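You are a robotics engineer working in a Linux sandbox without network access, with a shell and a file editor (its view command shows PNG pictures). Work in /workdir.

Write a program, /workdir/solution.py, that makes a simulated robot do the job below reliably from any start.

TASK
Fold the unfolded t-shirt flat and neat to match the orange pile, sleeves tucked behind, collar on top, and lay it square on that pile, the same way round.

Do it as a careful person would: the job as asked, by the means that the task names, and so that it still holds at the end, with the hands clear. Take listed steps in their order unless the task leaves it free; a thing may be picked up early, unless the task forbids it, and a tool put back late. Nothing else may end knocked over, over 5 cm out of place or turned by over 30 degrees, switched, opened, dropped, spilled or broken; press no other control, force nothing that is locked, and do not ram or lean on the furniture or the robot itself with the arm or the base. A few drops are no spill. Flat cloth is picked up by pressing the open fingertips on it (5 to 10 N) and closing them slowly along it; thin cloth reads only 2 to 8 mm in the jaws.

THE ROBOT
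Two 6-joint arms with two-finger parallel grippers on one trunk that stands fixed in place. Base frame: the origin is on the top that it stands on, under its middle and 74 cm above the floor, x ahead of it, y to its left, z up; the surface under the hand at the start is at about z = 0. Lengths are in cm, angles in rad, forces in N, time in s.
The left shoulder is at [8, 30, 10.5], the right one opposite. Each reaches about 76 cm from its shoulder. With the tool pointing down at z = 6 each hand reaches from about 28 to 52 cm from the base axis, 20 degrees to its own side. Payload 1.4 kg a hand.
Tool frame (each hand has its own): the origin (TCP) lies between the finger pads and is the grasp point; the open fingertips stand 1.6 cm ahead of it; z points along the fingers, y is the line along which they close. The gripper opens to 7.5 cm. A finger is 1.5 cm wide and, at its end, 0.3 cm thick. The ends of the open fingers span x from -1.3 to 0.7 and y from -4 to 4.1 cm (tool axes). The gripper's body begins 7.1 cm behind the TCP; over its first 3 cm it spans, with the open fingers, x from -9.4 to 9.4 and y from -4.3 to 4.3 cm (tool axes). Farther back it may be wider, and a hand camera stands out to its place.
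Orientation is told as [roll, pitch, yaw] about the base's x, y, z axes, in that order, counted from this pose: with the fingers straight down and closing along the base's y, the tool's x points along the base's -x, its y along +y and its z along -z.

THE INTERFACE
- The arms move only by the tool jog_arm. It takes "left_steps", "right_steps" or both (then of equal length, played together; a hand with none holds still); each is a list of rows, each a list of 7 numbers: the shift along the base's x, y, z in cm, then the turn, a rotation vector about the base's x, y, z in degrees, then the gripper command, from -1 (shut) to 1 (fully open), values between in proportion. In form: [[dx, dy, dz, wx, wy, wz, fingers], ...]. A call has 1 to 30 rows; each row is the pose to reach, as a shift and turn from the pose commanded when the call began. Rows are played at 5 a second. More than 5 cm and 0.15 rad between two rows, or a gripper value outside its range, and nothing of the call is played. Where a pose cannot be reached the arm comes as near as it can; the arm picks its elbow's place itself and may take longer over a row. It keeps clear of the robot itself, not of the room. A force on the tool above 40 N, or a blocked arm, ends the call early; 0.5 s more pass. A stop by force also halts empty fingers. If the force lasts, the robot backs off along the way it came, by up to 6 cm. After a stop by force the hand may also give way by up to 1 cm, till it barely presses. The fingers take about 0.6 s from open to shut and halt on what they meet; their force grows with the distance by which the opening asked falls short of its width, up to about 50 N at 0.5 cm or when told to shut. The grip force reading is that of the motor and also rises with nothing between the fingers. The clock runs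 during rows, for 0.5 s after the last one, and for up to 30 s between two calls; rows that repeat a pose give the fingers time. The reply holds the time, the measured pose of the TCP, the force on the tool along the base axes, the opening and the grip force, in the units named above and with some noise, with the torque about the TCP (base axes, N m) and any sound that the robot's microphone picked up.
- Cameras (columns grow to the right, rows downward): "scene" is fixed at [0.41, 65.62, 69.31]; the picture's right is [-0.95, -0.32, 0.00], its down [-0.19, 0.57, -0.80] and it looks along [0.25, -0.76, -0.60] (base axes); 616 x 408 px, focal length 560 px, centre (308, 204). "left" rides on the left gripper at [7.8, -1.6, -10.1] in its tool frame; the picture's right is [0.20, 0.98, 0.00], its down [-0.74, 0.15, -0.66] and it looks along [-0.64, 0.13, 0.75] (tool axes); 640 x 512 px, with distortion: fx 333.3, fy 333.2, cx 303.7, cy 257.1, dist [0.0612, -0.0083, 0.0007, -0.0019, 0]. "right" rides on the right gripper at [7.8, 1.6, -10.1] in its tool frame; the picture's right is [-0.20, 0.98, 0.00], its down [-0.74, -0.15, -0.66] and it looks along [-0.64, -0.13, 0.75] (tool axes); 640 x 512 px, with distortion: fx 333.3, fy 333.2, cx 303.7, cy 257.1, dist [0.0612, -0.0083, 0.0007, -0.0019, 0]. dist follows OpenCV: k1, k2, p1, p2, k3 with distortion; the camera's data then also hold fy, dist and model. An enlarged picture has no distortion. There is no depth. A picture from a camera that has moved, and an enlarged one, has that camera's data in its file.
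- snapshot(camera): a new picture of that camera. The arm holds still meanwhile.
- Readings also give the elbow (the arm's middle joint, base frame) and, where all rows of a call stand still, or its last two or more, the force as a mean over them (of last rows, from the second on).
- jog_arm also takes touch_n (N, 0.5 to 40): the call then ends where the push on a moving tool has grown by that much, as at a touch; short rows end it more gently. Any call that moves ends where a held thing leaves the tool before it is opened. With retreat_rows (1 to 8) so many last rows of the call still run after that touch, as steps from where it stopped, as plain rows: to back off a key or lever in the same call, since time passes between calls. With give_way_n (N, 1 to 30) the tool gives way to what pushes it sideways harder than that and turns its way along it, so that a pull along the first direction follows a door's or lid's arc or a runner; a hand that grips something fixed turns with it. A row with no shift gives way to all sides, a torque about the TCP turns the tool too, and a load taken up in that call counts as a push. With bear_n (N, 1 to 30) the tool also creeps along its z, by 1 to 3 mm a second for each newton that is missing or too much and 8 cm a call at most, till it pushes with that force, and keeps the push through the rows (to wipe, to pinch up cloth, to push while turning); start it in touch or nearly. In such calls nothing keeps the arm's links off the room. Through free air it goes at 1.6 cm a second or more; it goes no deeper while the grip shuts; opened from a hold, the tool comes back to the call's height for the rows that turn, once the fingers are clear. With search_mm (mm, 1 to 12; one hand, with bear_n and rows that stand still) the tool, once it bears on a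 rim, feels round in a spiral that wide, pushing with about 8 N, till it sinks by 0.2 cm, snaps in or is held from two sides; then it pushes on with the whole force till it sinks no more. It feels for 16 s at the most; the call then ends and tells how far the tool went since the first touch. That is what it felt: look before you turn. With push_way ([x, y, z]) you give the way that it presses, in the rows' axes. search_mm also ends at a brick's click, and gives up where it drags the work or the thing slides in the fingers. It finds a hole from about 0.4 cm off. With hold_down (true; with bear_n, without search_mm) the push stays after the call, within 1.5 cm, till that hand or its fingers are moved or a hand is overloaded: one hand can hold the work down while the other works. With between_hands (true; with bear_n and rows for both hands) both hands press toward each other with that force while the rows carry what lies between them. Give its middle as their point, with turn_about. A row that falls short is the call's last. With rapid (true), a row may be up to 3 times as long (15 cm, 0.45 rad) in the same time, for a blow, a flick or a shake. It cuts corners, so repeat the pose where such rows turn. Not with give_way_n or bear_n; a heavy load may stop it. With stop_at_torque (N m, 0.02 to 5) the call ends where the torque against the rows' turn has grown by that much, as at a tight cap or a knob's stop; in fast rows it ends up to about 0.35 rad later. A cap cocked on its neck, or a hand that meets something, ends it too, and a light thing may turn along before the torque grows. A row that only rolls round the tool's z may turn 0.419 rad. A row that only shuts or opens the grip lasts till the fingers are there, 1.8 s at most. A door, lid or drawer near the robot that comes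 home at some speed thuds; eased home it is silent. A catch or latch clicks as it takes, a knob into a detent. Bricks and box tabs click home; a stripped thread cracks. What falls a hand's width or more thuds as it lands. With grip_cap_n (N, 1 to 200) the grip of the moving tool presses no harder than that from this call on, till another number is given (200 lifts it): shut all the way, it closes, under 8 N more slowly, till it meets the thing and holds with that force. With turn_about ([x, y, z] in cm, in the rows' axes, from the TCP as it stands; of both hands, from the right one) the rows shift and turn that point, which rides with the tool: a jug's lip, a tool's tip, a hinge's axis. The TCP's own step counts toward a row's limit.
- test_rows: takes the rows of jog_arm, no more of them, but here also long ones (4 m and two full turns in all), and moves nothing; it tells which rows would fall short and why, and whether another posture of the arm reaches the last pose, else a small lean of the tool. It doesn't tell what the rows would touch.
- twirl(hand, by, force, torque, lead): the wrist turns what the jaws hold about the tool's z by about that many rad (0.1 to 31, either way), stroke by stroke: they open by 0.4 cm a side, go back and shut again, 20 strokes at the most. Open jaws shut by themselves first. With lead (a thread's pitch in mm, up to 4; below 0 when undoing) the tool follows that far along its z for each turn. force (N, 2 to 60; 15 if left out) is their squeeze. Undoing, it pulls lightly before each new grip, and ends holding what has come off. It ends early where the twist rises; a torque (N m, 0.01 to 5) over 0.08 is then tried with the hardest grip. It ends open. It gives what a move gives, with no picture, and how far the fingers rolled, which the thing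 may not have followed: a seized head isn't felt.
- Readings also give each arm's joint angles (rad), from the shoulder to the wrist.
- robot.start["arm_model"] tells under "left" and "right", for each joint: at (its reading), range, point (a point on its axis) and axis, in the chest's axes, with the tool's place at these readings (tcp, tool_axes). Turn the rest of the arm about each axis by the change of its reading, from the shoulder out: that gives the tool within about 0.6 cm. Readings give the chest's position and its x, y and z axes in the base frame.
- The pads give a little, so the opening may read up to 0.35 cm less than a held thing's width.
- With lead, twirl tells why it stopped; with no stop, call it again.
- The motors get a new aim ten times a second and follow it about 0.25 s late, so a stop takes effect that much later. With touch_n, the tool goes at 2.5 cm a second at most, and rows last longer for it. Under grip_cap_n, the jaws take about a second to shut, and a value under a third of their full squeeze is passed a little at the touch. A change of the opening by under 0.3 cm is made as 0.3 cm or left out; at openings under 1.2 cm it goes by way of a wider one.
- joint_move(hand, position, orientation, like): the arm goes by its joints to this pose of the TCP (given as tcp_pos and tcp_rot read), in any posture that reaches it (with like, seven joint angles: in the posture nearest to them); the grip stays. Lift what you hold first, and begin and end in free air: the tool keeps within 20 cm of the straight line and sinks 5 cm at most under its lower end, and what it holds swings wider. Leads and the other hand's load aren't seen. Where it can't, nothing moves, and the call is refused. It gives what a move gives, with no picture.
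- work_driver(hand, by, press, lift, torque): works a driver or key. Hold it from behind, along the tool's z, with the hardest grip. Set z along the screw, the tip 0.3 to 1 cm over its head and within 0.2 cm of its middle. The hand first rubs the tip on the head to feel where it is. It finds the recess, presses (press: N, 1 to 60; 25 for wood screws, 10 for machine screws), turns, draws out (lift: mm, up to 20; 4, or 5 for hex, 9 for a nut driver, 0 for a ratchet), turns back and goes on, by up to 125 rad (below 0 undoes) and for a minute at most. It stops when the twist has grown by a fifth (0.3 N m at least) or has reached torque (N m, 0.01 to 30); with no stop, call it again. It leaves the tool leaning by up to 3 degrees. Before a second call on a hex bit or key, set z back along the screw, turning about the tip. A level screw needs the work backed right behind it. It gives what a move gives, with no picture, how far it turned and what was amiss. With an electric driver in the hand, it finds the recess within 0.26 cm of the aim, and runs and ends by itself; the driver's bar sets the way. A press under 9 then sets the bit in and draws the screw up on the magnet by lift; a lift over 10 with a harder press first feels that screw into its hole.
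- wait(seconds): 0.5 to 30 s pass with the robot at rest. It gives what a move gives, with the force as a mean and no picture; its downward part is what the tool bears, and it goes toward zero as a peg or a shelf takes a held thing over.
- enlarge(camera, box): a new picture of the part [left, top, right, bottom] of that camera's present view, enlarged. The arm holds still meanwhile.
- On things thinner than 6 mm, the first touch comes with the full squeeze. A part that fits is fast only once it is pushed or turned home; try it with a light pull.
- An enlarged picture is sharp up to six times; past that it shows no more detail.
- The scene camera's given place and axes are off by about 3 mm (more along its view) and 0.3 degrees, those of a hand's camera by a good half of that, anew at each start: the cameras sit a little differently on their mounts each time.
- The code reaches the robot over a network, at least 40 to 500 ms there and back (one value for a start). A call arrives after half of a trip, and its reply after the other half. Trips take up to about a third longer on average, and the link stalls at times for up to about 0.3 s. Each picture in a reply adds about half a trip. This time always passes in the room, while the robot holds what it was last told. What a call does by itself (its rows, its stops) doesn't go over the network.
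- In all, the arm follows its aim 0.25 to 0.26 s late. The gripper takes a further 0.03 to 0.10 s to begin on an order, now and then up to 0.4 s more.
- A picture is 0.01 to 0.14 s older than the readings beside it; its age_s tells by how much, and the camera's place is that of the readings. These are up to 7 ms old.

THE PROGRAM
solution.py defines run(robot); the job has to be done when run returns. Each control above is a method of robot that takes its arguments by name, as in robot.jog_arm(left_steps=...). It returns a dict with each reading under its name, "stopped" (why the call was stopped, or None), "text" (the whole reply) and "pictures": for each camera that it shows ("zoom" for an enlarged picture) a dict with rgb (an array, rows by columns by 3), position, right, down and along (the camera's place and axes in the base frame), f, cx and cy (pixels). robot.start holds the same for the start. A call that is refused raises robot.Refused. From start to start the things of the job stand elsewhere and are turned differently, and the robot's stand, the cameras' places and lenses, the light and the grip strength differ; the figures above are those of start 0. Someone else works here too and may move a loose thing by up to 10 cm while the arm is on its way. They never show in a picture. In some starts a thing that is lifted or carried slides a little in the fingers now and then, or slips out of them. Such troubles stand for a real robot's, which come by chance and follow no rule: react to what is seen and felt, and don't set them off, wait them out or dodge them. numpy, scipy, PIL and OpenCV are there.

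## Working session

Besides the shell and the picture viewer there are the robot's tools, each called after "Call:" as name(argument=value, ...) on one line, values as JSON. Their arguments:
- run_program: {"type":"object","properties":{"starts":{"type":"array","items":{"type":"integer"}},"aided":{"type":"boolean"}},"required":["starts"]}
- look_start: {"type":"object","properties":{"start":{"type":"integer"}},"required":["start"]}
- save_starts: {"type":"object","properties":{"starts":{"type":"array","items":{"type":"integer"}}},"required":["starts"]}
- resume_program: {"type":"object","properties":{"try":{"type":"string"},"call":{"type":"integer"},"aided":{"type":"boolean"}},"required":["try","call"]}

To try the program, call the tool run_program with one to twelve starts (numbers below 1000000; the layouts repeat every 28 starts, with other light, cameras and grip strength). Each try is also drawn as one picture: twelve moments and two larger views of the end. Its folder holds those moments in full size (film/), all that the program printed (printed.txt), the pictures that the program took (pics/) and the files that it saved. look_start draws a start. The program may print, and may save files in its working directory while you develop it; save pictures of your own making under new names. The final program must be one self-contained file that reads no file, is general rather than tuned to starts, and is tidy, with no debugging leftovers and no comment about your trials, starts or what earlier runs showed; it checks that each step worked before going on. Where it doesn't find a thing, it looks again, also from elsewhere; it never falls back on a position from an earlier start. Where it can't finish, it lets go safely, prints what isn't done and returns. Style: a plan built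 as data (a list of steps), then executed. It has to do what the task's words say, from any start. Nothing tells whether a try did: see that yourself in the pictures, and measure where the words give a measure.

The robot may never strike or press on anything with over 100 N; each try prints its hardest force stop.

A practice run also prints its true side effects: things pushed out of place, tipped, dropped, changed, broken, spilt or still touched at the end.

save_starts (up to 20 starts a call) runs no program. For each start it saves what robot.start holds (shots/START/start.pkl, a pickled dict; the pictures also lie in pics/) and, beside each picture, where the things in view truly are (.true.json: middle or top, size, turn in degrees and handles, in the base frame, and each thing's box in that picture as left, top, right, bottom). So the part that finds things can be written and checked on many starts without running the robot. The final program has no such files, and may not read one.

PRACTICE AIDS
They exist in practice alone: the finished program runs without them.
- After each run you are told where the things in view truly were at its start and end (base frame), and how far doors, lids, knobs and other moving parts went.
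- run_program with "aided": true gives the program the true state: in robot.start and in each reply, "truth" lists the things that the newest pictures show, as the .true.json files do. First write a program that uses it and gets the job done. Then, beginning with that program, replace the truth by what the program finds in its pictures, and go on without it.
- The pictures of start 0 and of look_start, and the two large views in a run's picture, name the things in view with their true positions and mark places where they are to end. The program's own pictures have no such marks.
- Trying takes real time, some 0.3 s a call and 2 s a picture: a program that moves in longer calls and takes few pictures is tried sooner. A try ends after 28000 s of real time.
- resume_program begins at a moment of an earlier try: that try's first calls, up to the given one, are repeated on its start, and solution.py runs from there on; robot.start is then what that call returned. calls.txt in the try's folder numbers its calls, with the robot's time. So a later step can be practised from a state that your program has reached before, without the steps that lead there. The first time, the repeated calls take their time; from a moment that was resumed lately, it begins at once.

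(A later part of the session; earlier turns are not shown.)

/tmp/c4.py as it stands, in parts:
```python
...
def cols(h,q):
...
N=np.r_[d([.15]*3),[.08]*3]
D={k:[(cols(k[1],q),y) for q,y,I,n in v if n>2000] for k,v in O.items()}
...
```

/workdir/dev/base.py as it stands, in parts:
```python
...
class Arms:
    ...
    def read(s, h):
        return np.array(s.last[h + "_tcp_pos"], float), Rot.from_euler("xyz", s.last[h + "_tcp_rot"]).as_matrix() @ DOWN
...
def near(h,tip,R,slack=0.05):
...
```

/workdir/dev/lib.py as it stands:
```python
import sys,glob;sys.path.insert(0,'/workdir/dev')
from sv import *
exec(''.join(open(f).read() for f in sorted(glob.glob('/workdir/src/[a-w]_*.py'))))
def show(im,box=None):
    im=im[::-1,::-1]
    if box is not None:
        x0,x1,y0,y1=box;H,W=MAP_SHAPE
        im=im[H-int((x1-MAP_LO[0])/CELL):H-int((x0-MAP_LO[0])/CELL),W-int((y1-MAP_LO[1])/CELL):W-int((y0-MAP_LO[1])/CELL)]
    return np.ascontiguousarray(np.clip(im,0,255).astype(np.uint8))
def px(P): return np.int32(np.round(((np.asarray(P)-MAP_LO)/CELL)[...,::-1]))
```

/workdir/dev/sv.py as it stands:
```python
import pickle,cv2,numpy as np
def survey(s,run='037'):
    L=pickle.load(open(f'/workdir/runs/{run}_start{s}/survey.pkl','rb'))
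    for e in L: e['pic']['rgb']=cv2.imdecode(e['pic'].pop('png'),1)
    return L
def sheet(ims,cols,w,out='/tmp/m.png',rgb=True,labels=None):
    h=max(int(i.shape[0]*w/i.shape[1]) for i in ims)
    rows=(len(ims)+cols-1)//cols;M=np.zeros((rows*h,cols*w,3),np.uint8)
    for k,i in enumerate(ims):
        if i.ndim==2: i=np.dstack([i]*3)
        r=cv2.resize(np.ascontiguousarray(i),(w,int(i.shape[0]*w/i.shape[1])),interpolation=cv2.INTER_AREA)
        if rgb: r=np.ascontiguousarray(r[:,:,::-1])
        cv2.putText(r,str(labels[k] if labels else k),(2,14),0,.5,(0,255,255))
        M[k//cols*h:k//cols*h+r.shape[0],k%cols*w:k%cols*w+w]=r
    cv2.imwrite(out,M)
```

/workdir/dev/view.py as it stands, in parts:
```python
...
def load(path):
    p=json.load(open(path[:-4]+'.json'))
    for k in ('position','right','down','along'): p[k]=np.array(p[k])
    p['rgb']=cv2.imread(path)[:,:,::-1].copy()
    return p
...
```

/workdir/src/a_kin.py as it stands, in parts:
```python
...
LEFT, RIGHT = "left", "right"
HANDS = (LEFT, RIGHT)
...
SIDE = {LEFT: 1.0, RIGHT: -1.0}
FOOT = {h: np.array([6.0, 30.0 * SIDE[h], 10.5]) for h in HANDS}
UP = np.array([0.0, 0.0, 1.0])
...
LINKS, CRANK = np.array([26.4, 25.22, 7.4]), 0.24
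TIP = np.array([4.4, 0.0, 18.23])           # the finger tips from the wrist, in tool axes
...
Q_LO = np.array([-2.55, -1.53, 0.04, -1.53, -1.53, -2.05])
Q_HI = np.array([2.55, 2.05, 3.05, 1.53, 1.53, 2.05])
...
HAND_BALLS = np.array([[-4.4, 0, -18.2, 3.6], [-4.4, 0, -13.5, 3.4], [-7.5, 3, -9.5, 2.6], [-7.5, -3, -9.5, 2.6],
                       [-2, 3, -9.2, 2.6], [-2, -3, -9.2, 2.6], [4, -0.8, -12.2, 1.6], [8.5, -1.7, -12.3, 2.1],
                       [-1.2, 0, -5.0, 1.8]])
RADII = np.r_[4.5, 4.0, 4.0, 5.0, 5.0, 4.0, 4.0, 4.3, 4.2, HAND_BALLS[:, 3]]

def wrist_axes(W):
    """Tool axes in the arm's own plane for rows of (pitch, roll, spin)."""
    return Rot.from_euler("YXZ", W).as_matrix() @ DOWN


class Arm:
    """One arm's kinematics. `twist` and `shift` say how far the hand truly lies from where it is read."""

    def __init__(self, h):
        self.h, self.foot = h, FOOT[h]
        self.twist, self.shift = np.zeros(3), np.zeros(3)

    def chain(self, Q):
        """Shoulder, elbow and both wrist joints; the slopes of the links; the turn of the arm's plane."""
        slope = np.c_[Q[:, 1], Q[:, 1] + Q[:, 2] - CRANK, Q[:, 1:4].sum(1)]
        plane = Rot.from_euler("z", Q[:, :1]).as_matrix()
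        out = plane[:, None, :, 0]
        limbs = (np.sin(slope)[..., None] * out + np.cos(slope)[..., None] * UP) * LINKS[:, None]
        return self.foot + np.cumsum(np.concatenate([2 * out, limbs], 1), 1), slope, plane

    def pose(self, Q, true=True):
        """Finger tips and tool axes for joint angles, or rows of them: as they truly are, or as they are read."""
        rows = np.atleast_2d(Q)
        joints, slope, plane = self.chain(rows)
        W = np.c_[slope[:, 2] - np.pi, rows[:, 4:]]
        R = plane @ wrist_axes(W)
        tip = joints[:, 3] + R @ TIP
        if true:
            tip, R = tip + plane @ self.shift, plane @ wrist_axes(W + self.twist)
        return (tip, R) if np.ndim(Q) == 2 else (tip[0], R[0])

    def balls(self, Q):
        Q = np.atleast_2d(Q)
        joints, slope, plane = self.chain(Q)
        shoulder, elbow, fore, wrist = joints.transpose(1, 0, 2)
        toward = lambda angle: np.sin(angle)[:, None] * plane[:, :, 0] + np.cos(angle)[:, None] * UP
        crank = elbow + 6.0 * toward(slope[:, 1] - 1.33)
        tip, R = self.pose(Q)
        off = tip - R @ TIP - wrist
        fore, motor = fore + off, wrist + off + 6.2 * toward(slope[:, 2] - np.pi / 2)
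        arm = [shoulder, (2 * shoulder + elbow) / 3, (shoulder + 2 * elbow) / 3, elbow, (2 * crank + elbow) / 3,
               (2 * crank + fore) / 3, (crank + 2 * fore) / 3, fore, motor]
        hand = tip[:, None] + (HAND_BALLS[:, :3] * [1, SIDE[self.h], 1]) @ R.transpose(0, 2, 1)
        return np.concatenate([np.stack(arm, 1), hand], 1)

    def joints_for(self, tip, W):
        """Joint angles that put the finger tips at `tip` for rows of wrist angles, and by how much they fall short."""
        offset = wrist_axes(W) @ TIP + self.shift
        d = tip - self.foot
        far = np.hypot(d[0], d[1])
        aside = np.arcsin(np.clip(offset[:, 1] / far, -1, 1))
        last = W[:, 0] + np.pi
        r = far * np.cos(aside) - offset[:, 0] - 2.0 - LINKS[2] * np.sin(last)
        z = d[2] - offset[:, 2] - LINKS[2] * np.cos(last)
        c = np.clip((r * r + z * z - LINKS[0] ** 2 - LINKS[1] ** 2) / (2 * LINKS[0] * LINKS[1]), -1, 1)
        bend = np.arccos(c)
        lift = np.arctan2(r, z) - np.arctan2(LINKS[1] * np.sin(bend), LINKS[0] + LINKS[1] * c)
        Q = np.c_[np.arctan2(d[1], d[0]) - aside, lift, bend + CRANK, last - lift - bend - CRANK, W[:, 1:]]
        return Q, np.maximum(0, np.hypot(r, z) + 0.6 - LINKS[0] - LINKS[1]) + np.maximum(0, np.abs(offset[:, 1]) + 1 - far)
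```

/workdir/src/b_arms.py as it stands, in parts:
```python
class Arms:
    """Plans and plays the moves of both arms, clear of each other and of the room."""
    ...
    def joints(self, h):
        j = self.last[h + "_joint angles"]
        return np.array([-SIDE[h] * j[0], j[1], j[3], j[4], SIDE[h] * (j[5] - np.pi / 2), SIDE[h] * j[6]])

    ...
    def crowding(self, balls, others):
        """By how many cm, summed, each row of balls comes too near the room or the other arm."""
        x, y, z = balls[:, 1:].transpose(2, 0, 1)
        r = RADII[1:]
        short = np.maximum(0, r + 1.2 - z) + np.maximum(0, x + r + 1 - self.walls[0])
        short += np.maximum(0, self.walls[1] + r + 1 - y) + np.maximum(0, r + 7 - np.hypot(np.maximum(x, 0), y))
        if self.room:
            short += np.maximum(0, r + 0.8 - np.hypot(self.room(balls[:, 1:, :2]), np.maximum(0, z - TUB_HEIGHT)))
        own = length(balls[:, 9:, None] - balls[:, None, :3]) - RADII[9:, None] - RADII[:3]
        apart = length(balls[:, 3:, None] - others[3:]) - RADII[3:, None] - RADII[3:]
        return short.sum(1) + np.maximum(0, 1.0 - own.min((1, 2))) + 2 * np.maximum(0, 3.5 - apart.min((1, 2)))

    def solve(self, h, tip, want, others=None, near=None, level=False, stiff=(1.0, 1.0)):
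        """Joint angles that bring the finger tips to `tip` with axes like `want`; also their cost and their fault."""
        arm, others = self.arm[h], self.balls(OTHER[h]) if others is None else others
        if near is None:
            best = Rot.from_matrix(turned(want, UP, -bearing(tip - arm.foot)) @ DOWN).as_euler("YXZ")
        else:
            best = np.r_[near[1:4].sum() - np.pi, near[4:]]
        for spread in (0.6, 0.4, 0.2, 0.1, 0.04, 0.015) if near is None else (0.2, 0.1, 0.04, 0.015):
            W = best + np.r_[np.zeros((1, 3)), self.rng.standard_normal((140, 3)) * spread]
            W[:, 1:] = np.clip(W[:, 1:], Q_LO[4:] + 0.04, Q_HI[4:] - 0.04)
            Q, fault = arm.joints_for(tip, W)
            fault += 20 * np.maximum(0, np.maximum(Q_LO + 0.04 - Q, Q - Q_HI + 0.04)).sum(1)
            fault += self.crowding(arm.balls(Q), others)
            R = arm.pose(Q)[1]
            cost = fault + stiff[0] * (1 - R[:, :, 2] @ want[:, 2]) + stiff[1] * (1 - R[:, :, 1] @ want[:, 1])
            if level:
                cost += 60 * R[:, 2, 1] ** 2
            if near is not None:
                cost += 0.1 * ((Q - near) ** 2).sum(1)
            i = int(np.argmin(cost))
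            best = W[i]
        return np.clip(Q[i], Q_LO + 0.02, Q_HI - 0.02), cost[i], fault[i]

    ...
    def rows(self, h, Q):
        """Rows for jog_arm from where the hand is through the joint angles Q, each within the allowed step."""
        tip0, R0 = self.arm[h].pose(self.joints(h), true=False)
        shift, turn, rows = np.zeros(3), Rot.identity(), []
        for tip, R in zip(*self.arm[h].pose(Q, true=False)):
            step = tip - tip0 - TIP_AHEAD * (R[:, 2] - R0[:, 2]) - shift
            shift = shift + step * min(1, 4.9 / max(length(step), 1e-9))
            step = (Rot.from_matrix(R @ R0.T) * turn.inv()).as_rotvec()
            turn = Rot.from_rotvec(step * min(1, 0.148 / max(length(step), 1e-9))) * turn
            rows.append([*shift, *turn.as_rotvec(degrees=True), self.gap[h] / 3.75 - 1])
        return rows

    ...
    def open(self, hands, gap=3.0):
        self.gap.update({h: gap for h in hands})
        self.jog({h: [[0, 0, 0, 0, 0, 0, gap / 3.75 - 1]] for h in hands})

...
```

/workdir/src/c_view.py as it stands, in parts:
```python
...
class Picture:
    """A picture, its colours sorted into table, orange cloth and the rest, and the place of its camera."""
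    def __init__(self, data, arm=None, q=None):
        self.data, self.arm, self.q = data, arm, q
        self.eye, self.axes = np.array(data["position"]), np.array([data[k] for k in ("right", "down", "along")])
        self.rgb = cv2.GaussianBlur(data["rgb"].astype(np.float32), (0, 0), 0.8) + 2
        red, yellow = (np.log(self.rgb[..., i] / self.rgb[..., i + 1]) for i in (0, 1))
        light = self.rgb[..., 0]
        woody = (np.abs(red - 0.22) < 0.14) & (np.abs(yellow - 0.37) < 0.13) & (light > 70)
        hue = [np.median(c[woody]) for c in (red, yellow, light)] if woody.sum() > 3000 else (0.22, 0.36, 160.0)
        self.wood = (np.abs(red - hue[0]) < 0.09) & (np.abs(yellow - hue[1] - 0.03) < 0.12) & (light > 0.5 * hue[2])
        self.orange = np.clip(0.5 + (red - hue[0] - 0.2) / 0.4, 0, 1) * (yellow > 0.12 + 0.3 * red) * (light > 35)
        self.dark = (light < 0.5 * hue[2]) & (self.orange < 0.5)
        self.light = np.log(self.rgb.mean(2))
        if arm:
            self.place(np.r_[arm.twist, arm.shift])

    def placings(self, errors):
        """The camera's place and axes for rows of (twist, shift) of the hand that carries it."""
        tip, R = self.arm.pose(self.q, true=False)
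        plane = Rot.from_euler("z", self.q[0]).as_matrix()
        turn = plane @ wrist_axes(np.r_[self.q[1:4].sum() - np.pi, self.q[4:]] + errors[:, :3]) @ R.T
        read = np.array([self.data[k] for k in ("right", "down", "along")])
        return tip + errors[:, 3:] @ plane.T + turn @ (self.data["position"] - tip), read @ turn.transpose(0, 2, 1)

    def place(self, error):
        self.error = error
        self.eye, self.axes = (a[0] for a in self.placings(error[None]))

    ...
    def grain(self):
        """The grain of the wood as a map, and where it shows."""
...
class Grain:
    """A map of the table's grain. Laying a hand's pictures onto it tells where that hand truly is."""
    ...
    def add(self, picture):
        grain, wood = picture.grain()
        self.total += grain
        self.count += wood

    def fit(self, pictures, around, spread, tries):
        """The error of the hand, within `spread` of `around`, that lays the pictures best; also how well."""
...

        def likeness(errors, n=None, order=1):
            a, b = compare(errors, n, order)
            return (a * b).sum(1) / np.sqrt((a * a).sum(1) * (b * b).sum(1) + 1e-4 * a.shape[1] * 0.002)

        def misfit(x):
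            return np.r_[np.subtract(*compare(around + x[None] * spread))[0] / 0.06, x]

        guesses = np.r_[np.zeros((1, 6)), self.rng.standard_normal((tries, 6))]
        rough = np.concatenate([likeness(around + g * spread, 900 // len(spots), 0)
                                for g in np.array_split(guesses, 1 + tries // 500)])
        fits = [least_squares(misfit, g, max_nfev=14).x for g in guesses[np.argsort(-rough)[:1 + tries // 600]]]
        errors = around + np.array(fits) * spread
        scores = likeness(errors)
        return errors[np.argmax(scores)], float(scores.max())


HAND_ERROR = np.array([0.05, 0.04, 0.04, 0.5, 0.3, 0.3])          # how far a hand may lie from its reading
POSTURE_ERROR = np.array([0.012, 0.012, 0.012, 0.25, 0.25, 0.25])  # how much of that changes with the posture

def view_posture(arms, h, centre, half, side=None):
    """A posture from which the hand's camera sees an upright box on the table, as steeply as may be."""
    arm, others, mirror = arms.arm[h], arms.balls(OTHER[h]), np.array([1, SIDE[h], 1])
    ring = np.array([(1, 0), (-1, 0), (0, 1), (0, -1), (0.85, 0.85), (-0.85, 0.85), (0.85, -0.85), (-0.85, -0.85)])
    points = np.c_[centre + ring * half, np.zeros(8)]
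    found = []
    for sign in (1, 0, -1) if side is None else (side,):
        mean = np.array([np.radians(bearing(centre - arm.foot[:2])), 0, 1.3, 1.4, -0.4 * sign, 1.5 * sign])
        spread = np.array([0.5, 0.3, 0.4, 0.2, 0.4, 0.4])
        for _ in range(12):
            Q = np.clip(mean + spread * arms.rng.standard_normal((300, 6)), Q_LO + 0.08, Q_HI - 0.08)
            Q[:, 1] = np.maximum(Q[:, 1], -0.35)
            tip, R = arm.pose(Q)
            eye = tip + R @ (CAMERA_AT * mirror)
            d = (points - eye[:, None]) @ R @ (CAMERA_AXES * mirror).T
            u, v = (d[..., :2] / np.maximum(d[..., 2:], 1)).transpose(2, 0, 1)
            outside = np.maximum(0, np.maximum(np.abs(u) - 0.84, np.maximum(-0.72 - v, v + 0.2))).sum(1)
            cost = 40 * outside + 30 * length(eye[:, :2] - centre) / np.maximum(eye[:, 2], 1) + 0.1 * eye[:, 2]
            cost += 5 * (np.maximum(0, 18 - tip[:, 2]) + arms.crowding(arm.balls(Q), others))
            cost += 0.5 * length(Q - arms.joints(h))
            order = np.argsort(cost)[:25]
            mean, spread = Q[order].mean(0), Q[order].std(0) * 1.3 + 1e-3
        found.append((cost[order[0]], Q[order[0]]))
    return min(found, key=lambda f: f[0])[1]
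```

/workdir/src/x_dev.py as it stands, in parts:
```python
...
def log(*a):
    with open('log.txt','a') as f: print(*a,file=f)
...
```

```bash
cd /workdir; cat > /tmp/c5.py <<'E'
src=open('/tmp/c4.py').read();exec(src[:src.index('D={k')])
L=pickle.load(open('runs/012_start27/log.pkl','rb'));G=Grain();arm={h:Arm(h) for h in HANDS}
for e in L[:5]: G.add(Picture(e['pic']))
CAL27={'left':[-0.0984, 0.0075, 0.0357, -0.9811, -0.7126, 0.4358],'right':[0.0514, -0.0281, 0.0107, -0.6237, 0.1369, -1.0893]}
class Dd: pass
T={LEFT:[[-0.4,-0.14,2.4,1.0,0,-1.3],[0.77,0.33,2.11,1.17,-0.37,0.7],[.6,-.4,1.7,1.5,-.4,1.9]],RIGHT:[[1.22,1.04,0.64,1.12,0.12,0.28]]}
for h in HANDS:
    v=[];x=np.array(CAL27[h])
    for e in L[5:]:
        if e['hand']==h:
            dd=Dd();dd.last=e['last'];p=Picture(e['pic'],arm[h],Arms.joints(dd,h));p.place(x);y,c=G.fit([p],x,POSTURE_ERROR*1.5,1500)
            if c>.85: p.place(y);y,c=G.fit([p],y,POSTURE_ERROR*3,0);v.append((cols(h,p.q),y));print(p.q,y*U,round(c,2))
    for M in (['T','S'],['J'],['J','S'],['J','T','G'],['J','S','G']):
        M=M+['cam','world']
        A_=np.vstack([np.hstack([C[m][0]*C[m][1] for m in M])/N[:,None] for C,y in v]);b=np.concatenate([y/N for C,y in v])
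        x=np.linalg.solve(A_.T@A_+np.eye(A_.shape[1]),A_.T@b);r=(b-A_@x).reshape(-1,6)*N*U
        print(h,M,np.sqrt((r**2).mean(0)),x[:6]*2)
        for q in T[h]:
            C=cols(h,np.array(q));print('      ',q,np.hstack([C[m][0]*C[m][1]*(m!='cam') for m in M])@x*U)
E
python3 /tmp/c5.py
```

```text
[-0.35 -0.18  1.17  1.46 -0.47  1.97] [-4.82  0.92  2.78 -1.18 -0.65  1.69] 0.92
[ 0.02 -0.31  1.35  1.45 -0.49  1.97] [-5.02  1.12  2.81 -1.6  -0.8   1.61] 0.93
[-0.24  0.09  1.12  1.45 -0.19  1.94] [-4.85  1.14  2.66 -1.03 -0.73  1.57] 0.95
[ 0.18  0.14  1.08  1.45 -0.16  1.94] [-4.74  2.06  2.21 -1.17 -0.58  1.59] 0.93
[-0.18  0.04  1.58  1.36 -0.03  1.25] [-5.25  1.14  2.8  -0.55 -0.54  0.83] 0.95
[-0.33  0.16  1.41  1.39 -0.    0.  ] [-5.12  1.02  2.69 -0.57 -1.31  0.59] 0.94
[-0.39  0.33  1.22  1.25  0.    0.  ] [-5.51  1.    2.43 -0.74 -0.84  0.45] 0.94
[-0.65 -0.22  1.49  1.17  0.    0.  ] [-5.6   1.04  2.07 -0.63 -1.34  0.43] 0.94
[-0.9   0.11  1.57  1.46  0.01 -0.  ] [-4.97  1.5   2.66 -0.66 -1.32  0.01] 0.92
[-0.72  0.38  1.16  1.26  0.02 -0.47] [-4.84  1.35  2.54 -1.18 -0.93  0.61] 0.9
[-0.65  0.35  1.38  1.06  0.03 -0.95] [-4.87  0.76  2.14 -1.15 -1.02  0.85] 0.86
[-0.48  0.33  1.49  1.06  0.03 -1.45] [-4.89  1.06  2.66 -0.84 -1.39  0.93] 0.88
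[-1.04 -0.08  1.3   1.45  0.51 -1.97] [-4.8   0.92  2.33 -1.25 -1.92  1.33] 0.92
left ['T', 'S', 'cam', 'world'] [0.2  0.33 0.24 0.28 0.28 0.35] [-2.87  0.46  1.89 -3.44 -2.35 -0.37]
       [-0.4, -0.14, 2.4, 1.0, 0, -1.3] [-4.98  1.24  2.8  -1.14 -0.39  0.03]
       [0.77, 0.33, 2.11, 1.17, -0.37, 0.7] [-4.96  0.38  2.54 -0.71 -0.54  0.17]
       [0.6, -0.4, 1.7, 1.5, -0.4, 1.9] [-5.12  0.4   2.83 -1.06 -0.52  0.93]
left ['J', 'cam', 'world'] [0.24 0.31 0.27 0.27 0.38 0.28] [-0.84 -2.03  1.41 -4.37  0.83  3.41]
       [-0.4, -0.14, 2.4, 1.0, 0, -1.3] [-4.99  1.57  2.74 -0.4  -0.54 -0.1 ]
       [0.77, 0.33, 2.11, 1.17, -0.37, 0.7] [-5.38  1.4   2.81 -0.18  1.11 -0.67]
       [0.6, -0.4, 1.7, 1.5, -0.4, 1.9] [-5.19  0.91  2.51 -0.63  0.99  0.4 ]
left ['J', 'S', 'cam', 'world'] [0.21 0.31 0.25 0.2  0.24 0.28] [-0.05  0.11  1.01 -5.78  0.66  2.7 ]
       [-0.4, -0.14, 2.4, 1.0, 0, -1.3] [-4.97  1.18  2.73 -0.94 -0.9  -0.31]
       [0.77, 0.33, 2.11, 1.17, -0.37, 0.7] [-5.24  0.6   2.63 -0.97 -0.42 -1.18]
       [0.6, -0.4, 1.7, 1.5, -0.4, 1.9] [-5.26  0.66  2.66 -0.54 -0.27  0.58]
left ['J', 'T', 'G', 'cam', 'world'] [0.19 0.31 0.29 0.26 0.32 0.22] [-0.63 -2.74  0.6  -3.93 -0.66  1.67]
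       [-0.4, -0.14, 2.4, 1.0, 0, -1.3] [-5.09  1.53  2.73 -0.39 -0.69 -0.24]
       [0.77, 0.33, 2.11, 1.17, -0.37, 0.7] [-5.38  1.14  2.82 -0.05  0.45 -0.16]
       [0.6, -0.4, 1.7, 1.5, -0.4, 1.9] [-5.41  0.73  2.53 -0.68  0.3   0.44]
left ['J', 'S', 'G', 'cam', 'world'] [0.19 0.32 0.27 0.2  0.23 0.25] [-0.09 -0.49 -1.02 -5.28  0.64  2.77]
       [-0.4, -0.14, 2.4, 1.0, 0, -1.3] [-5.06  1.2   2.75 -0.68 -0.89 -0.22]
       [0.77, 0.33, 2.11, 1.17, -0.37, 0.7] [-5.58  0.42  2.65 -0.39 -0.49 -0.87]
       [0.6, -0.4, 1.7, 1.5, -0.4, 1.9] [-5.33  0.44  2.68 -0.49 -0.33  0.47]
[ 0.46 -0.24  1.46  1.31  0.    0.  ] [ 2.63 -1.54  0.36 -0.52  0.61 -0.91] 0.97
[ 0.57 -0.19  1.48  1.25 -0.09  0.91] [ 2.75 -1.15  0.5  -0.35  0.49 -0.98] 0.96
[ 0.63 -0.13  1.52  0.88 -0.    0.  ] [ 2.84 -1.62  0.53 -0.32  0.38 -1.34] 0.98
[ 0.79  0.34  1.07  1.2  -0.   -0.  ] [ 3.   -1.86  0.57 -1.01 -0.12 -0.9 ] 0.97
[ 0.79 -0.13  1.9   0.33 -0.   -0.  ] [ 3.1  -0.88  0.64 -0.64 -0.28 -1.43] 0.98
[ 0.82  0.5   1.01  1.28 -0.04  1.12] [ 3.26 -1.81  0.47 -0.78  0.13 -0.69] 0.97
[ 0.58  0.47  0.98  1.34  0.03 -1.12] [ 2.61 -1.65  1.   -1.1  -0.23 -1.04] 0.97
[ 0.24 -0.21  1.33  1.45  0.39 -1.97] [ 3.03 -1.75  0.61 -0.54  0.29 -1.37] 0.97
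[ 0.32 -0.04  1.07  1.44  0.4  -1.97] [ 2.75 -1.95  0.45 -0.71  0.08 -1.58] 0.97
[ 1.55 -0.14  1.24  1.45 -0.72  1.97] [ 3.4  -1.72  0.75 -0.34  0.04 -0.72] 0.97
right ['T', 'S', 'cam', 'world'] [0.19 0.29 0.22 0.15 0.22 0.25] [ 1.84 -1.04  0.47 -1.27  0.45 -1.76]
       [1.22, 1.04, 0.64, 1.12, 0.12, 0.28] [ 2.95 -1.54  0.58 -0.82 -0.14 -0.77]
right ['J', 'cam', 'world'] [0.15 0.23 0.19 0.19 0.2  0.15] [ 0.33  0.55 -0.24  2.77 -1.51  0.14]
       [1.22, 1.04, 0.64, 1.12, 0.12, 0.28] [ 3.26 -1.8   0.57 -1.02 -0.44 -1.  ]
right ['J', 'S', 'cam', 'world'] [0.15 0.24 0.18 0.17 0.19 0.13] [ 0.18  0.89  0.58  1.89 -1.5   0.31]
       [1.22, 1.04, 0.64, 1.12, 0.12, 0.28] [ 3.26 -1.89  0.63 -1.28 -0.55 -1.15]
right ['J', 'T', 'G', 'cam', 'world'] [0.15 0.25 0.19 0.15 0.2  0.12] [ 0.24  0.45 -2.04  2.6  -1.23  0.36]
       [1.22, 1.04, 0.64, 1.12, 0.12, 0.28] [ 3.47 -1.75  0.6  -1.03 -0.4  -0.9 ]
right ['J', 'S', 'G', 'cam', 'world'] [0.14 0.25 0.18 0.16 0.18 0.12] [ 0.15  1.07 -1.23  2.49 -1.5   0.36]
       [1.22, 1.04, 0.64, 1.12, 0.12, 0.28] [ 3.37 -1.89  0.64 -1.33 -0.57 -1.06]
```

```bash
cd /workdir; cat > /tmp/c6.py <<'E'
src=open('/tmp/c4.py').read();exec(src[:src.index('for M in')])
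for SH in ([],['G'],['S'],['G','S'],['G','S','J'],['G','B','S','J','toolS']):
  for M in (['J'],['J','S']):
    M=M+['cam','world'];HH=0;bb=0;blocks=[]
    for k,v in D.items():
        A_=np.vstack([np.hstack([C[m][0]*C[m][1]*(.4 if m=='S' else 1) for m in M])/N[:,None] for C,y in v]);b=np.concatenate([y/N for C,y in v])
        B=np.vstack([np.hstack([C[m][0]*C[m][1] for m in SH]+[np.zeros((6,1))])/N[:,None] for C,y in v])
        K=np.linalg.inv(np.eye(len(b))+A_@A_.T);HH=HH+B.T@K@B;bb=bb+B.T@K@b;blocks.append((k,A_,B,b,K))
    g=np.linalg.solve(HH+np.eye(len(bb)),bb);ev=0;R=[];X=[]
    for k,A_,B,b,K in blocks:
        r=b-B@g;ev+=r@K@r-np.linalg.slogdet(K)[1];x=A_.T@K@r;R.append((r-A_@x).reshape(-1,6)*N*U);X.append(x[:6]*d(2))
    print(SH,M[:-2],round(ev),np.sqrt((np.vstack(R)**2).mean(0)),'shared',g)
    if SH==[] and len(M)==3: X0=np.array(X)
a=Arm(LEFT)
for q in ([0,.435,1.265,1.447,0,0],[0,.8,1,1.3,0,0],[0,.2,2,1,0,0],[0,.6,1.4,1.14,0,0],[0,1.1,.5,1.3,0,0],[0,-.3,1.3,1.45,-.5,2]):
    q=np.array(q);print(q,a.pose(q)[0],np.array([a.pose(q+x)[0]-a.pose(q)[0] for x in X0]).std(0))
print(X0.std(0)*57.3)
E
python3 /tmp/c6.py
```

```text
[] ['J'] 5804 [0.24 0.24 0.2  0.18 0.18 0.16] shared [0.]
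[] ['J', 'S'] 5260 [0.23 0.24 0.2  0.13 0.16 0.13] shared [0.]
['G'] ['J'] 5601 [0.21 0.24 0.2  0.18 0.18 0.15] shared [ 0.4   0.32  0.35 -0.03  0.  ]
['G'] ['J', 'S'] 5128 [0.2  0.23 0.19 0.13 0.16 0.13] shared [ 0.4   0.15  0.47 -0.15  0.  ]
['S'] ['J'] 5624 [0.24 0.24 0.2  0.17 0.18 0.15] shared [-0.56 -0.07 -0.06  0.  ]
['S'] ['J', 'S'] 5238 [0.23 0.24 0.2  0.13 0.16 0.13] shared [-0.41 -0.04 -0.1   0.  ]
['G', 'S'] ['J'] 5488 [0.21 0.24 0.19 0.17 0.18 0.15] shared [ 0.46  0.32  0.59 -0.17 -0.37 -0.09  0.61  0.  ]
['G', 'S'] ['J', 'S'] 5098 [0.2  0.23 0.19 0.13 0.16 0.13] shared [ 0.47  0.23  0.59 -0.19 -0.21 -0.05  0.57  0.  ]
['G', 'S', 'J'] ['J'] 5485 [0.21 0.24 0.19 0.17 0.18 0.15] shared [ 0.47  0.19  0.6  -0.17 -0.37 -0.09  0.64  0.04 -0.02  0.24 -0.27  0.11 -0.01  0.  ]
['G', 'S', 'J'] ['J', 'S'] 5096 [0.2  0.23 0.19 0.13 0.16 0.13] shared [ 0.49  0.11  0.6  -0.19 -0.21 -0.05  0.59  0.03 -0.06  0.22 -0.19  0.12  0.    0.  ]
['G', 'B', 'S', 'J', 'toolS'] ['J'] 5439 [0.21 0.23 0.19 0.17 0.18 0.15] shared [ 0.44 -0.2   0.46  0.52 -0.    0.08  0.15 -1.23 -0.47 -0.1   0.53  0.05 -0.01  0.51 -0.4   0.1  -0.01  0.03  0.03 -0.46  0.  ]
['G', 'B', 'S', 'J', 'toolS'] ['J', 'S'] 5055 [0.2  0.23 0.19 0.13 0.16 0.13] shared [ 0.46 -0.47  0.4   0.63 -0.01  0.08  0.23 -1.5  -0.28 -0.07  0.5   0.04 -0.05  0.51 -0.26  0.11 -0.    0.04  0.05 -0.29  0.  ]
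[0.   0.43 1.26 1.45 0.   0.  ] [39.65 30.   11.62] [0.84 0.36 0.31]
[0.  0.8 1.  1.3 0.  0. ] [48.83 30.    3.37] [0.92 0.35 0.39]
[0.  0.2 2.  1.  0.  0. ] [30.69 30.    1.47] [0.92 0.39 0.28]
[0.   0.6  1.4  1.14 0.   0.  ] [43.32 30.    1.91] [0.92 0.35 0.33]
[0.  1.1 0.5 1.3 0.  0. ] [58.05 30.    1.81] [0.96 0.36 0.6 ]
[ 0.   -0.3   1.3   1.45 -0.5   2.  ] [32.68 17.75 38.62] [0.42 0.2  0.68]
[0.57 0.78 0.94 2.17 1.46 2.31]
```

```bash
cd /workdir; python3 - <<'E'
s=open('src/a_kin.py').read()
s=s[:s.index('class Arm:')]+'''class Arm:
    """One arm's kinematics. `error` holds by how much its six joints are misread, and a last shift of the hand."""

    def __init__(self, h):
        self.h, self.foot, self.error = h, FOOT[h], np.zeros(9)

    def chain(self, Q):
        """Shoulder, elbow and both wrist joints; the slopes of the links; the turn of the arm's plane."""
        slope = np.c_[Q[:, 1], Q[:, 1] + Q[:, 2] - CRANK, Q[:, 1:4].sum(1)]
        plane = Rot.from_euler("z", Q[:, :1]).as_matrix()
        out = plane[:, None, :, 0]
        limbs = (np.sin(slope)[..., None] * out + np.cos(slope)[..., None] * UP) * LINKS[:, None]
        return self.foot + np.cumsum(np.concatenate([2 * out, limbs], 1), 1), slope, plane

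    def pose(self, Q, error=None):
        """The true finger tips and tool axes for joint readings, or for rows of readings or of errors."""
        error = self.error if error is None else error
        true = Q + error[..., :6]
        rows = np.atleast_2d(true)
        joints, slope, plane = self.chain(rows)
        R = plane @ wrist_axes(np.c_[slope[:, 2] - np.pi, rows[:, 4:]])
        tip = joints[:, 3] + R @ TIP + (plane @ error[..., 6:, None])[..., 0]
        return (tip, R) if true.ndim == 2 else (tip[0], R[0])

    def read_pose(self, Q):
        return self.pose(Q, np.zeros(9))

    def balls(self, Q):
        """The middles of balls that fill the arm and its hand, for rows of joint readings."""
        Q = np.atleast_2d(Q)
        joints, slope, plane = self.chain(Q + self.error[:6])
        shoulder, elbow, fore, wrist = joints.transpose(1, 0, 2)
        toward = lambda angle: np.sin(angle)[:, None] * plane[:, :, 0] + np.cos(angle)[:, None] * UP
        crank = elbow + 6.0 * toward(slope[:, 1] - 1.33)
        arm = [shoulder, (2 * shoulder + elbow) / 3, (shoulder + 2 * elbow) / 3, elbow, (2 * crank + elbow) / 3,
               (2 * crank + fore) / 3, (crank + 2 * fore) / 3, fore, wrist + 6.0 * toward(slope[:, 2] - np.pi / 2)]
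        tip, R = self.pose(Q)
        hand = tip[:, None] + (HAND_BALLS[:, :3] * [1, SIDE[self.h], 1]) @ R.transpose(0, 2, 1)
        return np.concatenate([np.stack(arm, 1), hand], 1)

    def joints_for(self, tip, W):
        """Joint readings that put the finger tips at `tip` for rows of wrist angles, and by how much they fall short."""
        offset = wrist_axes(W) @ TIP + self.error[6:]
        d = tip - self.foot
        far = np.hypot(d[0], d[1])
        aside = np.arcsin(np.clip(offset[:, 1] / far, -1, 1))
        last = W[:, 0] + np.pi
        r = far * np.cos(aside) - offset[:, 0] - 2.0 - LINKS[2] * np.sin(last)
        z = d[2] - offset[:, 2] - LINKS[2] * np.cos(last)
        c = np.clip((r * r + z * z - LINKS[0] ** 2 - LINKS[1] ** 2) / (2 * LINKS[0] * LINKS[1]), -1, 1)
        bend = np.arccos(c)
        lift = np.arctan2(r, z) - np.arctan2(LINKS[1] * np.sin(bend), LINKS[0] + LINKS[1] * c)
        Q = np.c_[np.arctan2(d[1], d[0]) - aside, lift, bend + CRANK, last - lift - bend - CRANK, W[:, 1:]]
        short = np.maximum(0, np.hypot(r, z) + 0.6 - LINKS[0] - LINKS[1]) + np.maximum(0, np.abs(offset[:, 1]) + 1 - far)
        return Q - self.error[:6], short
'''
s=s.replace("4.0, 4.0, 4.3, 4.2, HAND","4.0, 4.0, 4.0, 3.9, HAND")
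open('src/a_kin.py','w').write(s)
s=open('src/b_arms.py').read()
s=s.replace("self.arm[h].pose(self.joints(h), true=False)","self.arm[h].read_pose(self.joints(h))").replace("self.arm[h].pose(Q, true=False)","self.arm[h].read_pose(Q)")
s=s.replace("            best = np.r_[near[1:4].sum() - np.pi, near[4:]]","            true = near + arm.error[:6]\n            best = np.r_[true[1:4].sum() - np.pi, true[4:]]")
s=s.replace("            W[:, 1:] = np.clip(W[:, 1:], Q_LO[4:] + 0.04, Q_HI[4:] - 0.04)\n","            W[:, 1:] = np.clip(W[:, 1:] - arm.error[4:6], Q_LO[4:] + 0.04, Q_HI[4:] - 0.04) + arm.error[4:6]\n")
s=s.replace("2 * np.maximum(0, 3.5 - apart","2 * np.maximum(0, 3.0 - apart")
open('src/b_arms.py','w').write(s)
s=open('src/c_view.py').read()
s=s.replace("self.place(np.r_[arm.twist, arm.shift])","self.place(arm.error)")
a=s.index('        """The camera\'s place and axes for rows');b=s.index('    def place(')
s=s[:a]+'''        """The camera's place and axes for rows of errors of the arm that carries it."""
        tip, R = self.arm.read_pose(self.q)
        tips, turn = self.arm.pose(self.q, errors)
        turn = turn @ R.T
        read = np.array([self.data[k] for k in ("right", "down", "along")])
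        return tips + turn @ (self.data["position"] - tip), read @ turn.transpose(0, 2, 1)

'''+s[b:]
s=s.replace("around + x[None] * spread","around + x[None] @ spread").replace("around + g * spread","around + g @ spread").replace("around + np.array(fits) * spread","around + np.array(fits) @ spread").replace("np.r_[np.zeros((1, 6)), self.rng.standard_normal((tries, 6))]","np.r_[np.zeros((1, 9)), self.rng.standard_normal((tries, 9))]")
a=s.index('HAND_ERROR =');b=s.index('def view_posture')
s=s[:a]+'''    def align(self, picture, wide=1.0):
        """Corrects the place of one picture; False if it does not lie well on the map."""
        picture.place(picture.arm.error)
        error, score = self.fit([picture], picture.arm.error, POSTURE_ERROR * wide, int(300 * wide ** 2))
        if score > 0.8:
            picture.place(error)
        return score > 0.8


POSTURE_ERROR = np.diag([0.004, 0.004, 0.005, 0.008, 0.008, 0.008, 0.25, 0.25, 0.25])


def arm_error_spread(arm):
    """How the errors of an arm are spread: several degrees at the wrist, but under a cm at the finger tips."""
    q, sizes = np.array([0, 0.6, 1.3, 1.24, 0, 0]), np.r_[np.radians([1.2, 1.4, 1.4, 3.0, 2.4, 3.2]), 0.25, 0.25, 0.25]
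    moves = (arm.pose(q, np.diag(sizes) * 0.01)[0] - arm.read_pose(q)[0]) / 0.01 / [1.0, 0.6, 0.6]
    return np.linalg.cholesky(np.linalg.inv(np.eye(9) + moves @ moves.T)).T * sizes


def fit_arm_error(arm, pictures):
    """Sets the arm's error so that it agrees with the aligned pictures."""
    spread, Q = arm_error_spread(arm), np.array([p.q for p in pictures])
    tips, R = arm.pose(Q, np.array([p.error for p in pictures]))

    def misfit(x):
        model = arm.pose(Q, x @ spread)
        turn = Rot.from_matrix(model[1] @ R.transpose(0, 2, 1)).as_rotvec()
        return np.r_[(model[0] - tips).ravel() / 0.25, turn.ravel() / 0.006, x]

    arm.error = least_squares(misfit, np.zeros(9), loss="soft_l1", f_scale=2.0).x @ spread


def calibrate(arm, pictures, grain):
    """Finds the arm's error from its pictures of the table. Returns those that lie well on the map."""
    arm.error, good = grain.fit(pictures, np.zeros(9), arm_error_spread(arm), 6000)[0], []
    for wide in (2.0, 1.5, 1.0):
        good = [p for p in pictures if grain.align(p, wide)]
        if len(good) > 1:
            fit_arm_error(arm, good)
    return good


'''+s[b:]
s=s.replace('''        return errors[np.argmax(scores)], float(scores.max())


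    def align''','''        return errors[np.argmax(scores)], float(scores.max())

    def align''')
open('src/c_view.py','w').write(s)
E
cat > /tmp/c1.py <<'E'
import sys;sys.path.insert(0,'/workdir/dev')
from lib import *
import time
np.set_printoptions(suppress=True,linewidth=200,precision=1)
U=np.r_[[57.3]*6,1,1,1];OUT={}
Z=sys.argv[1]
for s in map(int,sys.argv[2:]):
    L=survey(s);arm={h:Arm(h) for h in HANDS};G=Grain();t=time.time()
    for e in L:
        if e['kind'] in('scene',Z): G.add(Picture(e['pic']))
    P={h:[Picture(e['pic'],arm[h],e['q'][h]) for e in L if e['kind']==h] for h in HANDS}
    for h in HANDS:
        g=calibrate(arm[h],P[h],G);a=arm[h]
        T=np.array([[0,.2,2,1,0,0],[0,1.1,.5,1.3,0,0]])
        r=np.array([a.pose(p.q,p.error)[0]-a.pose(p.q)[0] for p in g])
        print(s,h,a.error*U,len(g),len(P[h]),'res',np.sqrt((r**2).mean(0)).round(2).tolist(),'tip',(a.pose(T)[0]-a.read_pose(T)[0]).ravel(),round(time.time()-t),flush=True)
E
export OMP_NUM_THREADS=1; python3 /tmp/c1.py zoom 0 1 2 3 4 7 8 11 > /tmp/o1 & python3 /tmp/c1.py none 0 1 2 3 4 7 8 11 > /tmp/o2; wait; paste -d'\n' /tmp/o1 /tmp/o2
```

```text
0 left [-0.2 -0.7 -0.2 -2.1  0.6  1.1 -1.4  0.  -0.3] 7 11 res [0.22, 0.32, 0.23] tip [-0.2  0.  -0.1 -0.2 -0.1  0.6] 25
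0 left [ 0.5 -1.1  0.2 -2.2  0.   0.6 -1.2 -0.  -0.2] 9 11 res [0.49, 0.3, 0.23] tip [-0.2  0.1  0.  -0.1  0.4  0.8] 25
0 right [-0.5 -0.   1.5  1.4  2.2  1.9  0.   0.1 -0. ] 6 6 res [0.2, 0.16, 0.25] tip [-1.5  0.4 -0.3 -1.1  0.1 -0.7] 43
0 right [-0.3  0.1  1.8  0.7  2.2  1.9  0.   0.1  0. ] 6 6 res [0.42, 0.34, 0.28] tip [-1.4  0.6 -0.5 -1.   0.4 -0.9] 44
1 left [ 1.7 -0.4 -0.1 -0.4 -2.4  0.4 -0.1 -0.1 -0.1] 10 11 res [0.25, 0.24, 0.16] tip [ 0.2 -0.2  0.   0.2  0.6  0.3] 29
1 left [ 2.1 -0.2 -0.3 -0.5 -2.6 -0.1 -0.3 -0.1 -0.1] 10 11 res [0.32, 0.27, 0.19] tip [ 0.2 -0.1  0.   0.1  0.9  0.2] 28
1 right [ 0.1  0.4  1.   0.2 -1.4 -0.6  0.5 -0.3 -0.1] 6 6 res [0.27, 0.23, 0.22] tip [-0.3 -0.6 -0.5 -0.  -0.6 -0.9] 45
1 right [-0.2  1.   0.3  0.4 -1.4 -0.2  0.2 -0.  -0.1] 6 6 res [0.4, 0.33, 0.14] tip [-0.3 -0.5 -0.5 -0.2 -0.6 -1.1] 46
2 left [-0.7 -0.3 -0.8  0.8  1.9 -0.9 -0.2 -0.2 -0.1] 11 11 res [0.21, 0.22, 0.15] tip [-0.1  0.2  0.3 -0.3 -0.1  0.5] 33
2 left [-0.4 -0.3 -0.6  0.5  1.6 -1.2 -0.4 -0.1 -0. ] 11 11 res [0.14, 0.26, 0.17] tip [-0.2  0.3  0.3 -0.3  0.2  0.5] 32
2 right [ 0.8  0.3 -0.4  1.  -2.9  3.7  0.1  0.1  0. ] 6 6 res [0.17, 0.15, 0.09] tip [-0.1 -0.7  0.2 -0.2 -0.3 -0. ] 57
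2 right [ 0.9  0.1 -0.4  1.  -2.9  3.6  0.   0.1  0. ] 6 6 res [0.2, 0.14, 0.17] tip [-0.2 -0.8  0.2 -0.3 -0.3  0.1] 53
3 left [-0.7 -0.8 -0.3 -2.1  2.4 -0.5 -0.6 -0.1 -0.4] 11 11 res [0.36, 0.19, 0.21] tip [ 0.7  0.4 -0.1  0.6  0.1  0.6] 34
3 left [-0.6 -0.5 -0.4 -2.3  2.3 -0.6 -0.6 -0.  -0.2] 11 11 res [0.33, 0.24, 0.16] tip [ 0.7  0.5 -0.   0.6  0.2  0.6] 34
3 right [-0.5  0.6 -0.6  1.8 -1.  -4.8  0.2 -0.1 -0.1] 6 6 res [0.38, 0.22, 0.18] tip [-0.3 -0.2  0.1 -0.5 -0.5 -0.4] 51
3 right [-0.4  1.  -1.   1.8 -0.8 -5.   0.1 -0.4  0. ] 6 6 res [0.37, 0.12, 0.15] tip [-0.2 -0.4  0.1 -0.5 -0.6 -0.4] 51
4 left [-0.6 -1.1 -0.  -2.   1.1 -0.9 -1.3 -0.2 -0.1] 9 11 res [0.43, 0.25, 0.24] tip [-0.2 -0.   0.1 -0.2 -0.3  1. ] 25
4 left [-0.6 -0.8 -0.6 -1.9  1.  -1.  -1.5 -0.3 -0.3] 9 11 res [0.42, 0.17, 0.26] tip [-0.2 -0.1  0.1 -0.3 -0.4  0.8] 24
4 right [-0.6  0.7  1.1  3.6  0.2  1.7  0.4 -0.1 -0.2] 6 6 res [0.34, 0.28, 0.27] tip [-2.  -0.4 -0.3 -1.8 -0.7 -1.3] 42
4 right [-0.7  0.8  1.1  3.8  0.1  1.7  0.6  0.  -0. ] 6 6 res [0.38, 0.32, 0.33] tip [-1.8 -0.3 -0.2 -1.7 -0.6 -1.2] 41
7 left [-0.3 -1.2  0.6 -1.2  0.7 -0.6 -0.9 -0.2 -0.3] 9 11 res [0.43, 0.32, 0.14] tip [-0.6 -0.  -0.2 -0.4 -0.1  0.5] 30
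7 left [-0.7 -1.   0.6 -1.2  0.6 -0.2 -0.7 -0.1 -0.2] 9 11 res [0.36, 0.21, 0.24] tip [-0.4 -0.2 -0.1 -0.3 -0.6  0.5] 31
7 right [ 0.  -0.1  0.3  1.   0.1  2.9 -0.   0.1 -0.1] 6 6 res [0.2, 0.19, 0.07] tip [-0.6 -0.1 -0.1 -0.5 -0.1 -0.2] 46
7 right [-0.1 -0.4  0.4  0.9  0.2  3.  -0.   0.1 -0.2] 6 6 res [0.22, 0.26, 0.1] tip [-0.6 -0.1 -0.1 -0.5 -0.1 -0.1] 47
8 left [ 1.3 -0.4 -0.   1.2 -1.7  5.4 -0.3 -0.1 -0.2] 10 11 res [0.27, 0.19, 0.29] tip [-0.7 -0.5  0.2 -0.7  0.1  0.2] 31
8 left [ 1.7 -0.  -0.4  0.9 -1.8  4.8 -0.5 -0.1 -0.2] 10 11 res [0.26, 0.25, 0.25] tip [-0.6 -0.4  0.1 -0.8  0.4  0. ] 27
8 right [ 0.3  0.6  0.7  2.  -1.5  1.7  0.3  0.  -0.1] 6 6 res [0.16, 0.33, 0.23] tip [-1.  -0.5 -0.2 -0.9 -0.3 -0.9] 54
8 right [ 0.5  0.7  0.9  1.6 -1.8  1.3  0.3  0.2  0.1] 6 6 res [0.2, 0.34, 0.27] tip [-1.1 -0.2 -0.3 -0.9  0.  -0.9] 53
11 left [-0.4 -0.1 -1.2 -1.1  2.1 -1.4 -0.6 -0.3  0.2] 9 11 res [0.38, 0.23, 0.19] tip [0.6 0.3 0.6 0.3 0.2 0.9] 27
11 left [-0.5 -0.1 -1.3 -1.1  2.3 -1.3 -0.8 -0.3 -0. ] 9 11 res [0.33, 0.17, 0.27] tip [0.6 0.3 0.4 0.2 0.1 0.8] 29
11 right [-0.  -0.1 -0.2  0.5  0.2 -2.3 -0.  -0.1  0.1] 6 6 res [0.16, 0.23, 0.22] tip [-0.1  0.1  0.3 -0.2  0.1  0.3] 49
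11 right [ 0.  -0.1 -0.   0.2  0.2 -2.2 -0.2 -0.1  0.1] 6 6 res [0.13, 0.3, 0.1] tip [-0.2  0.1  0.2 -0.2  0.1  0.2] 51
```

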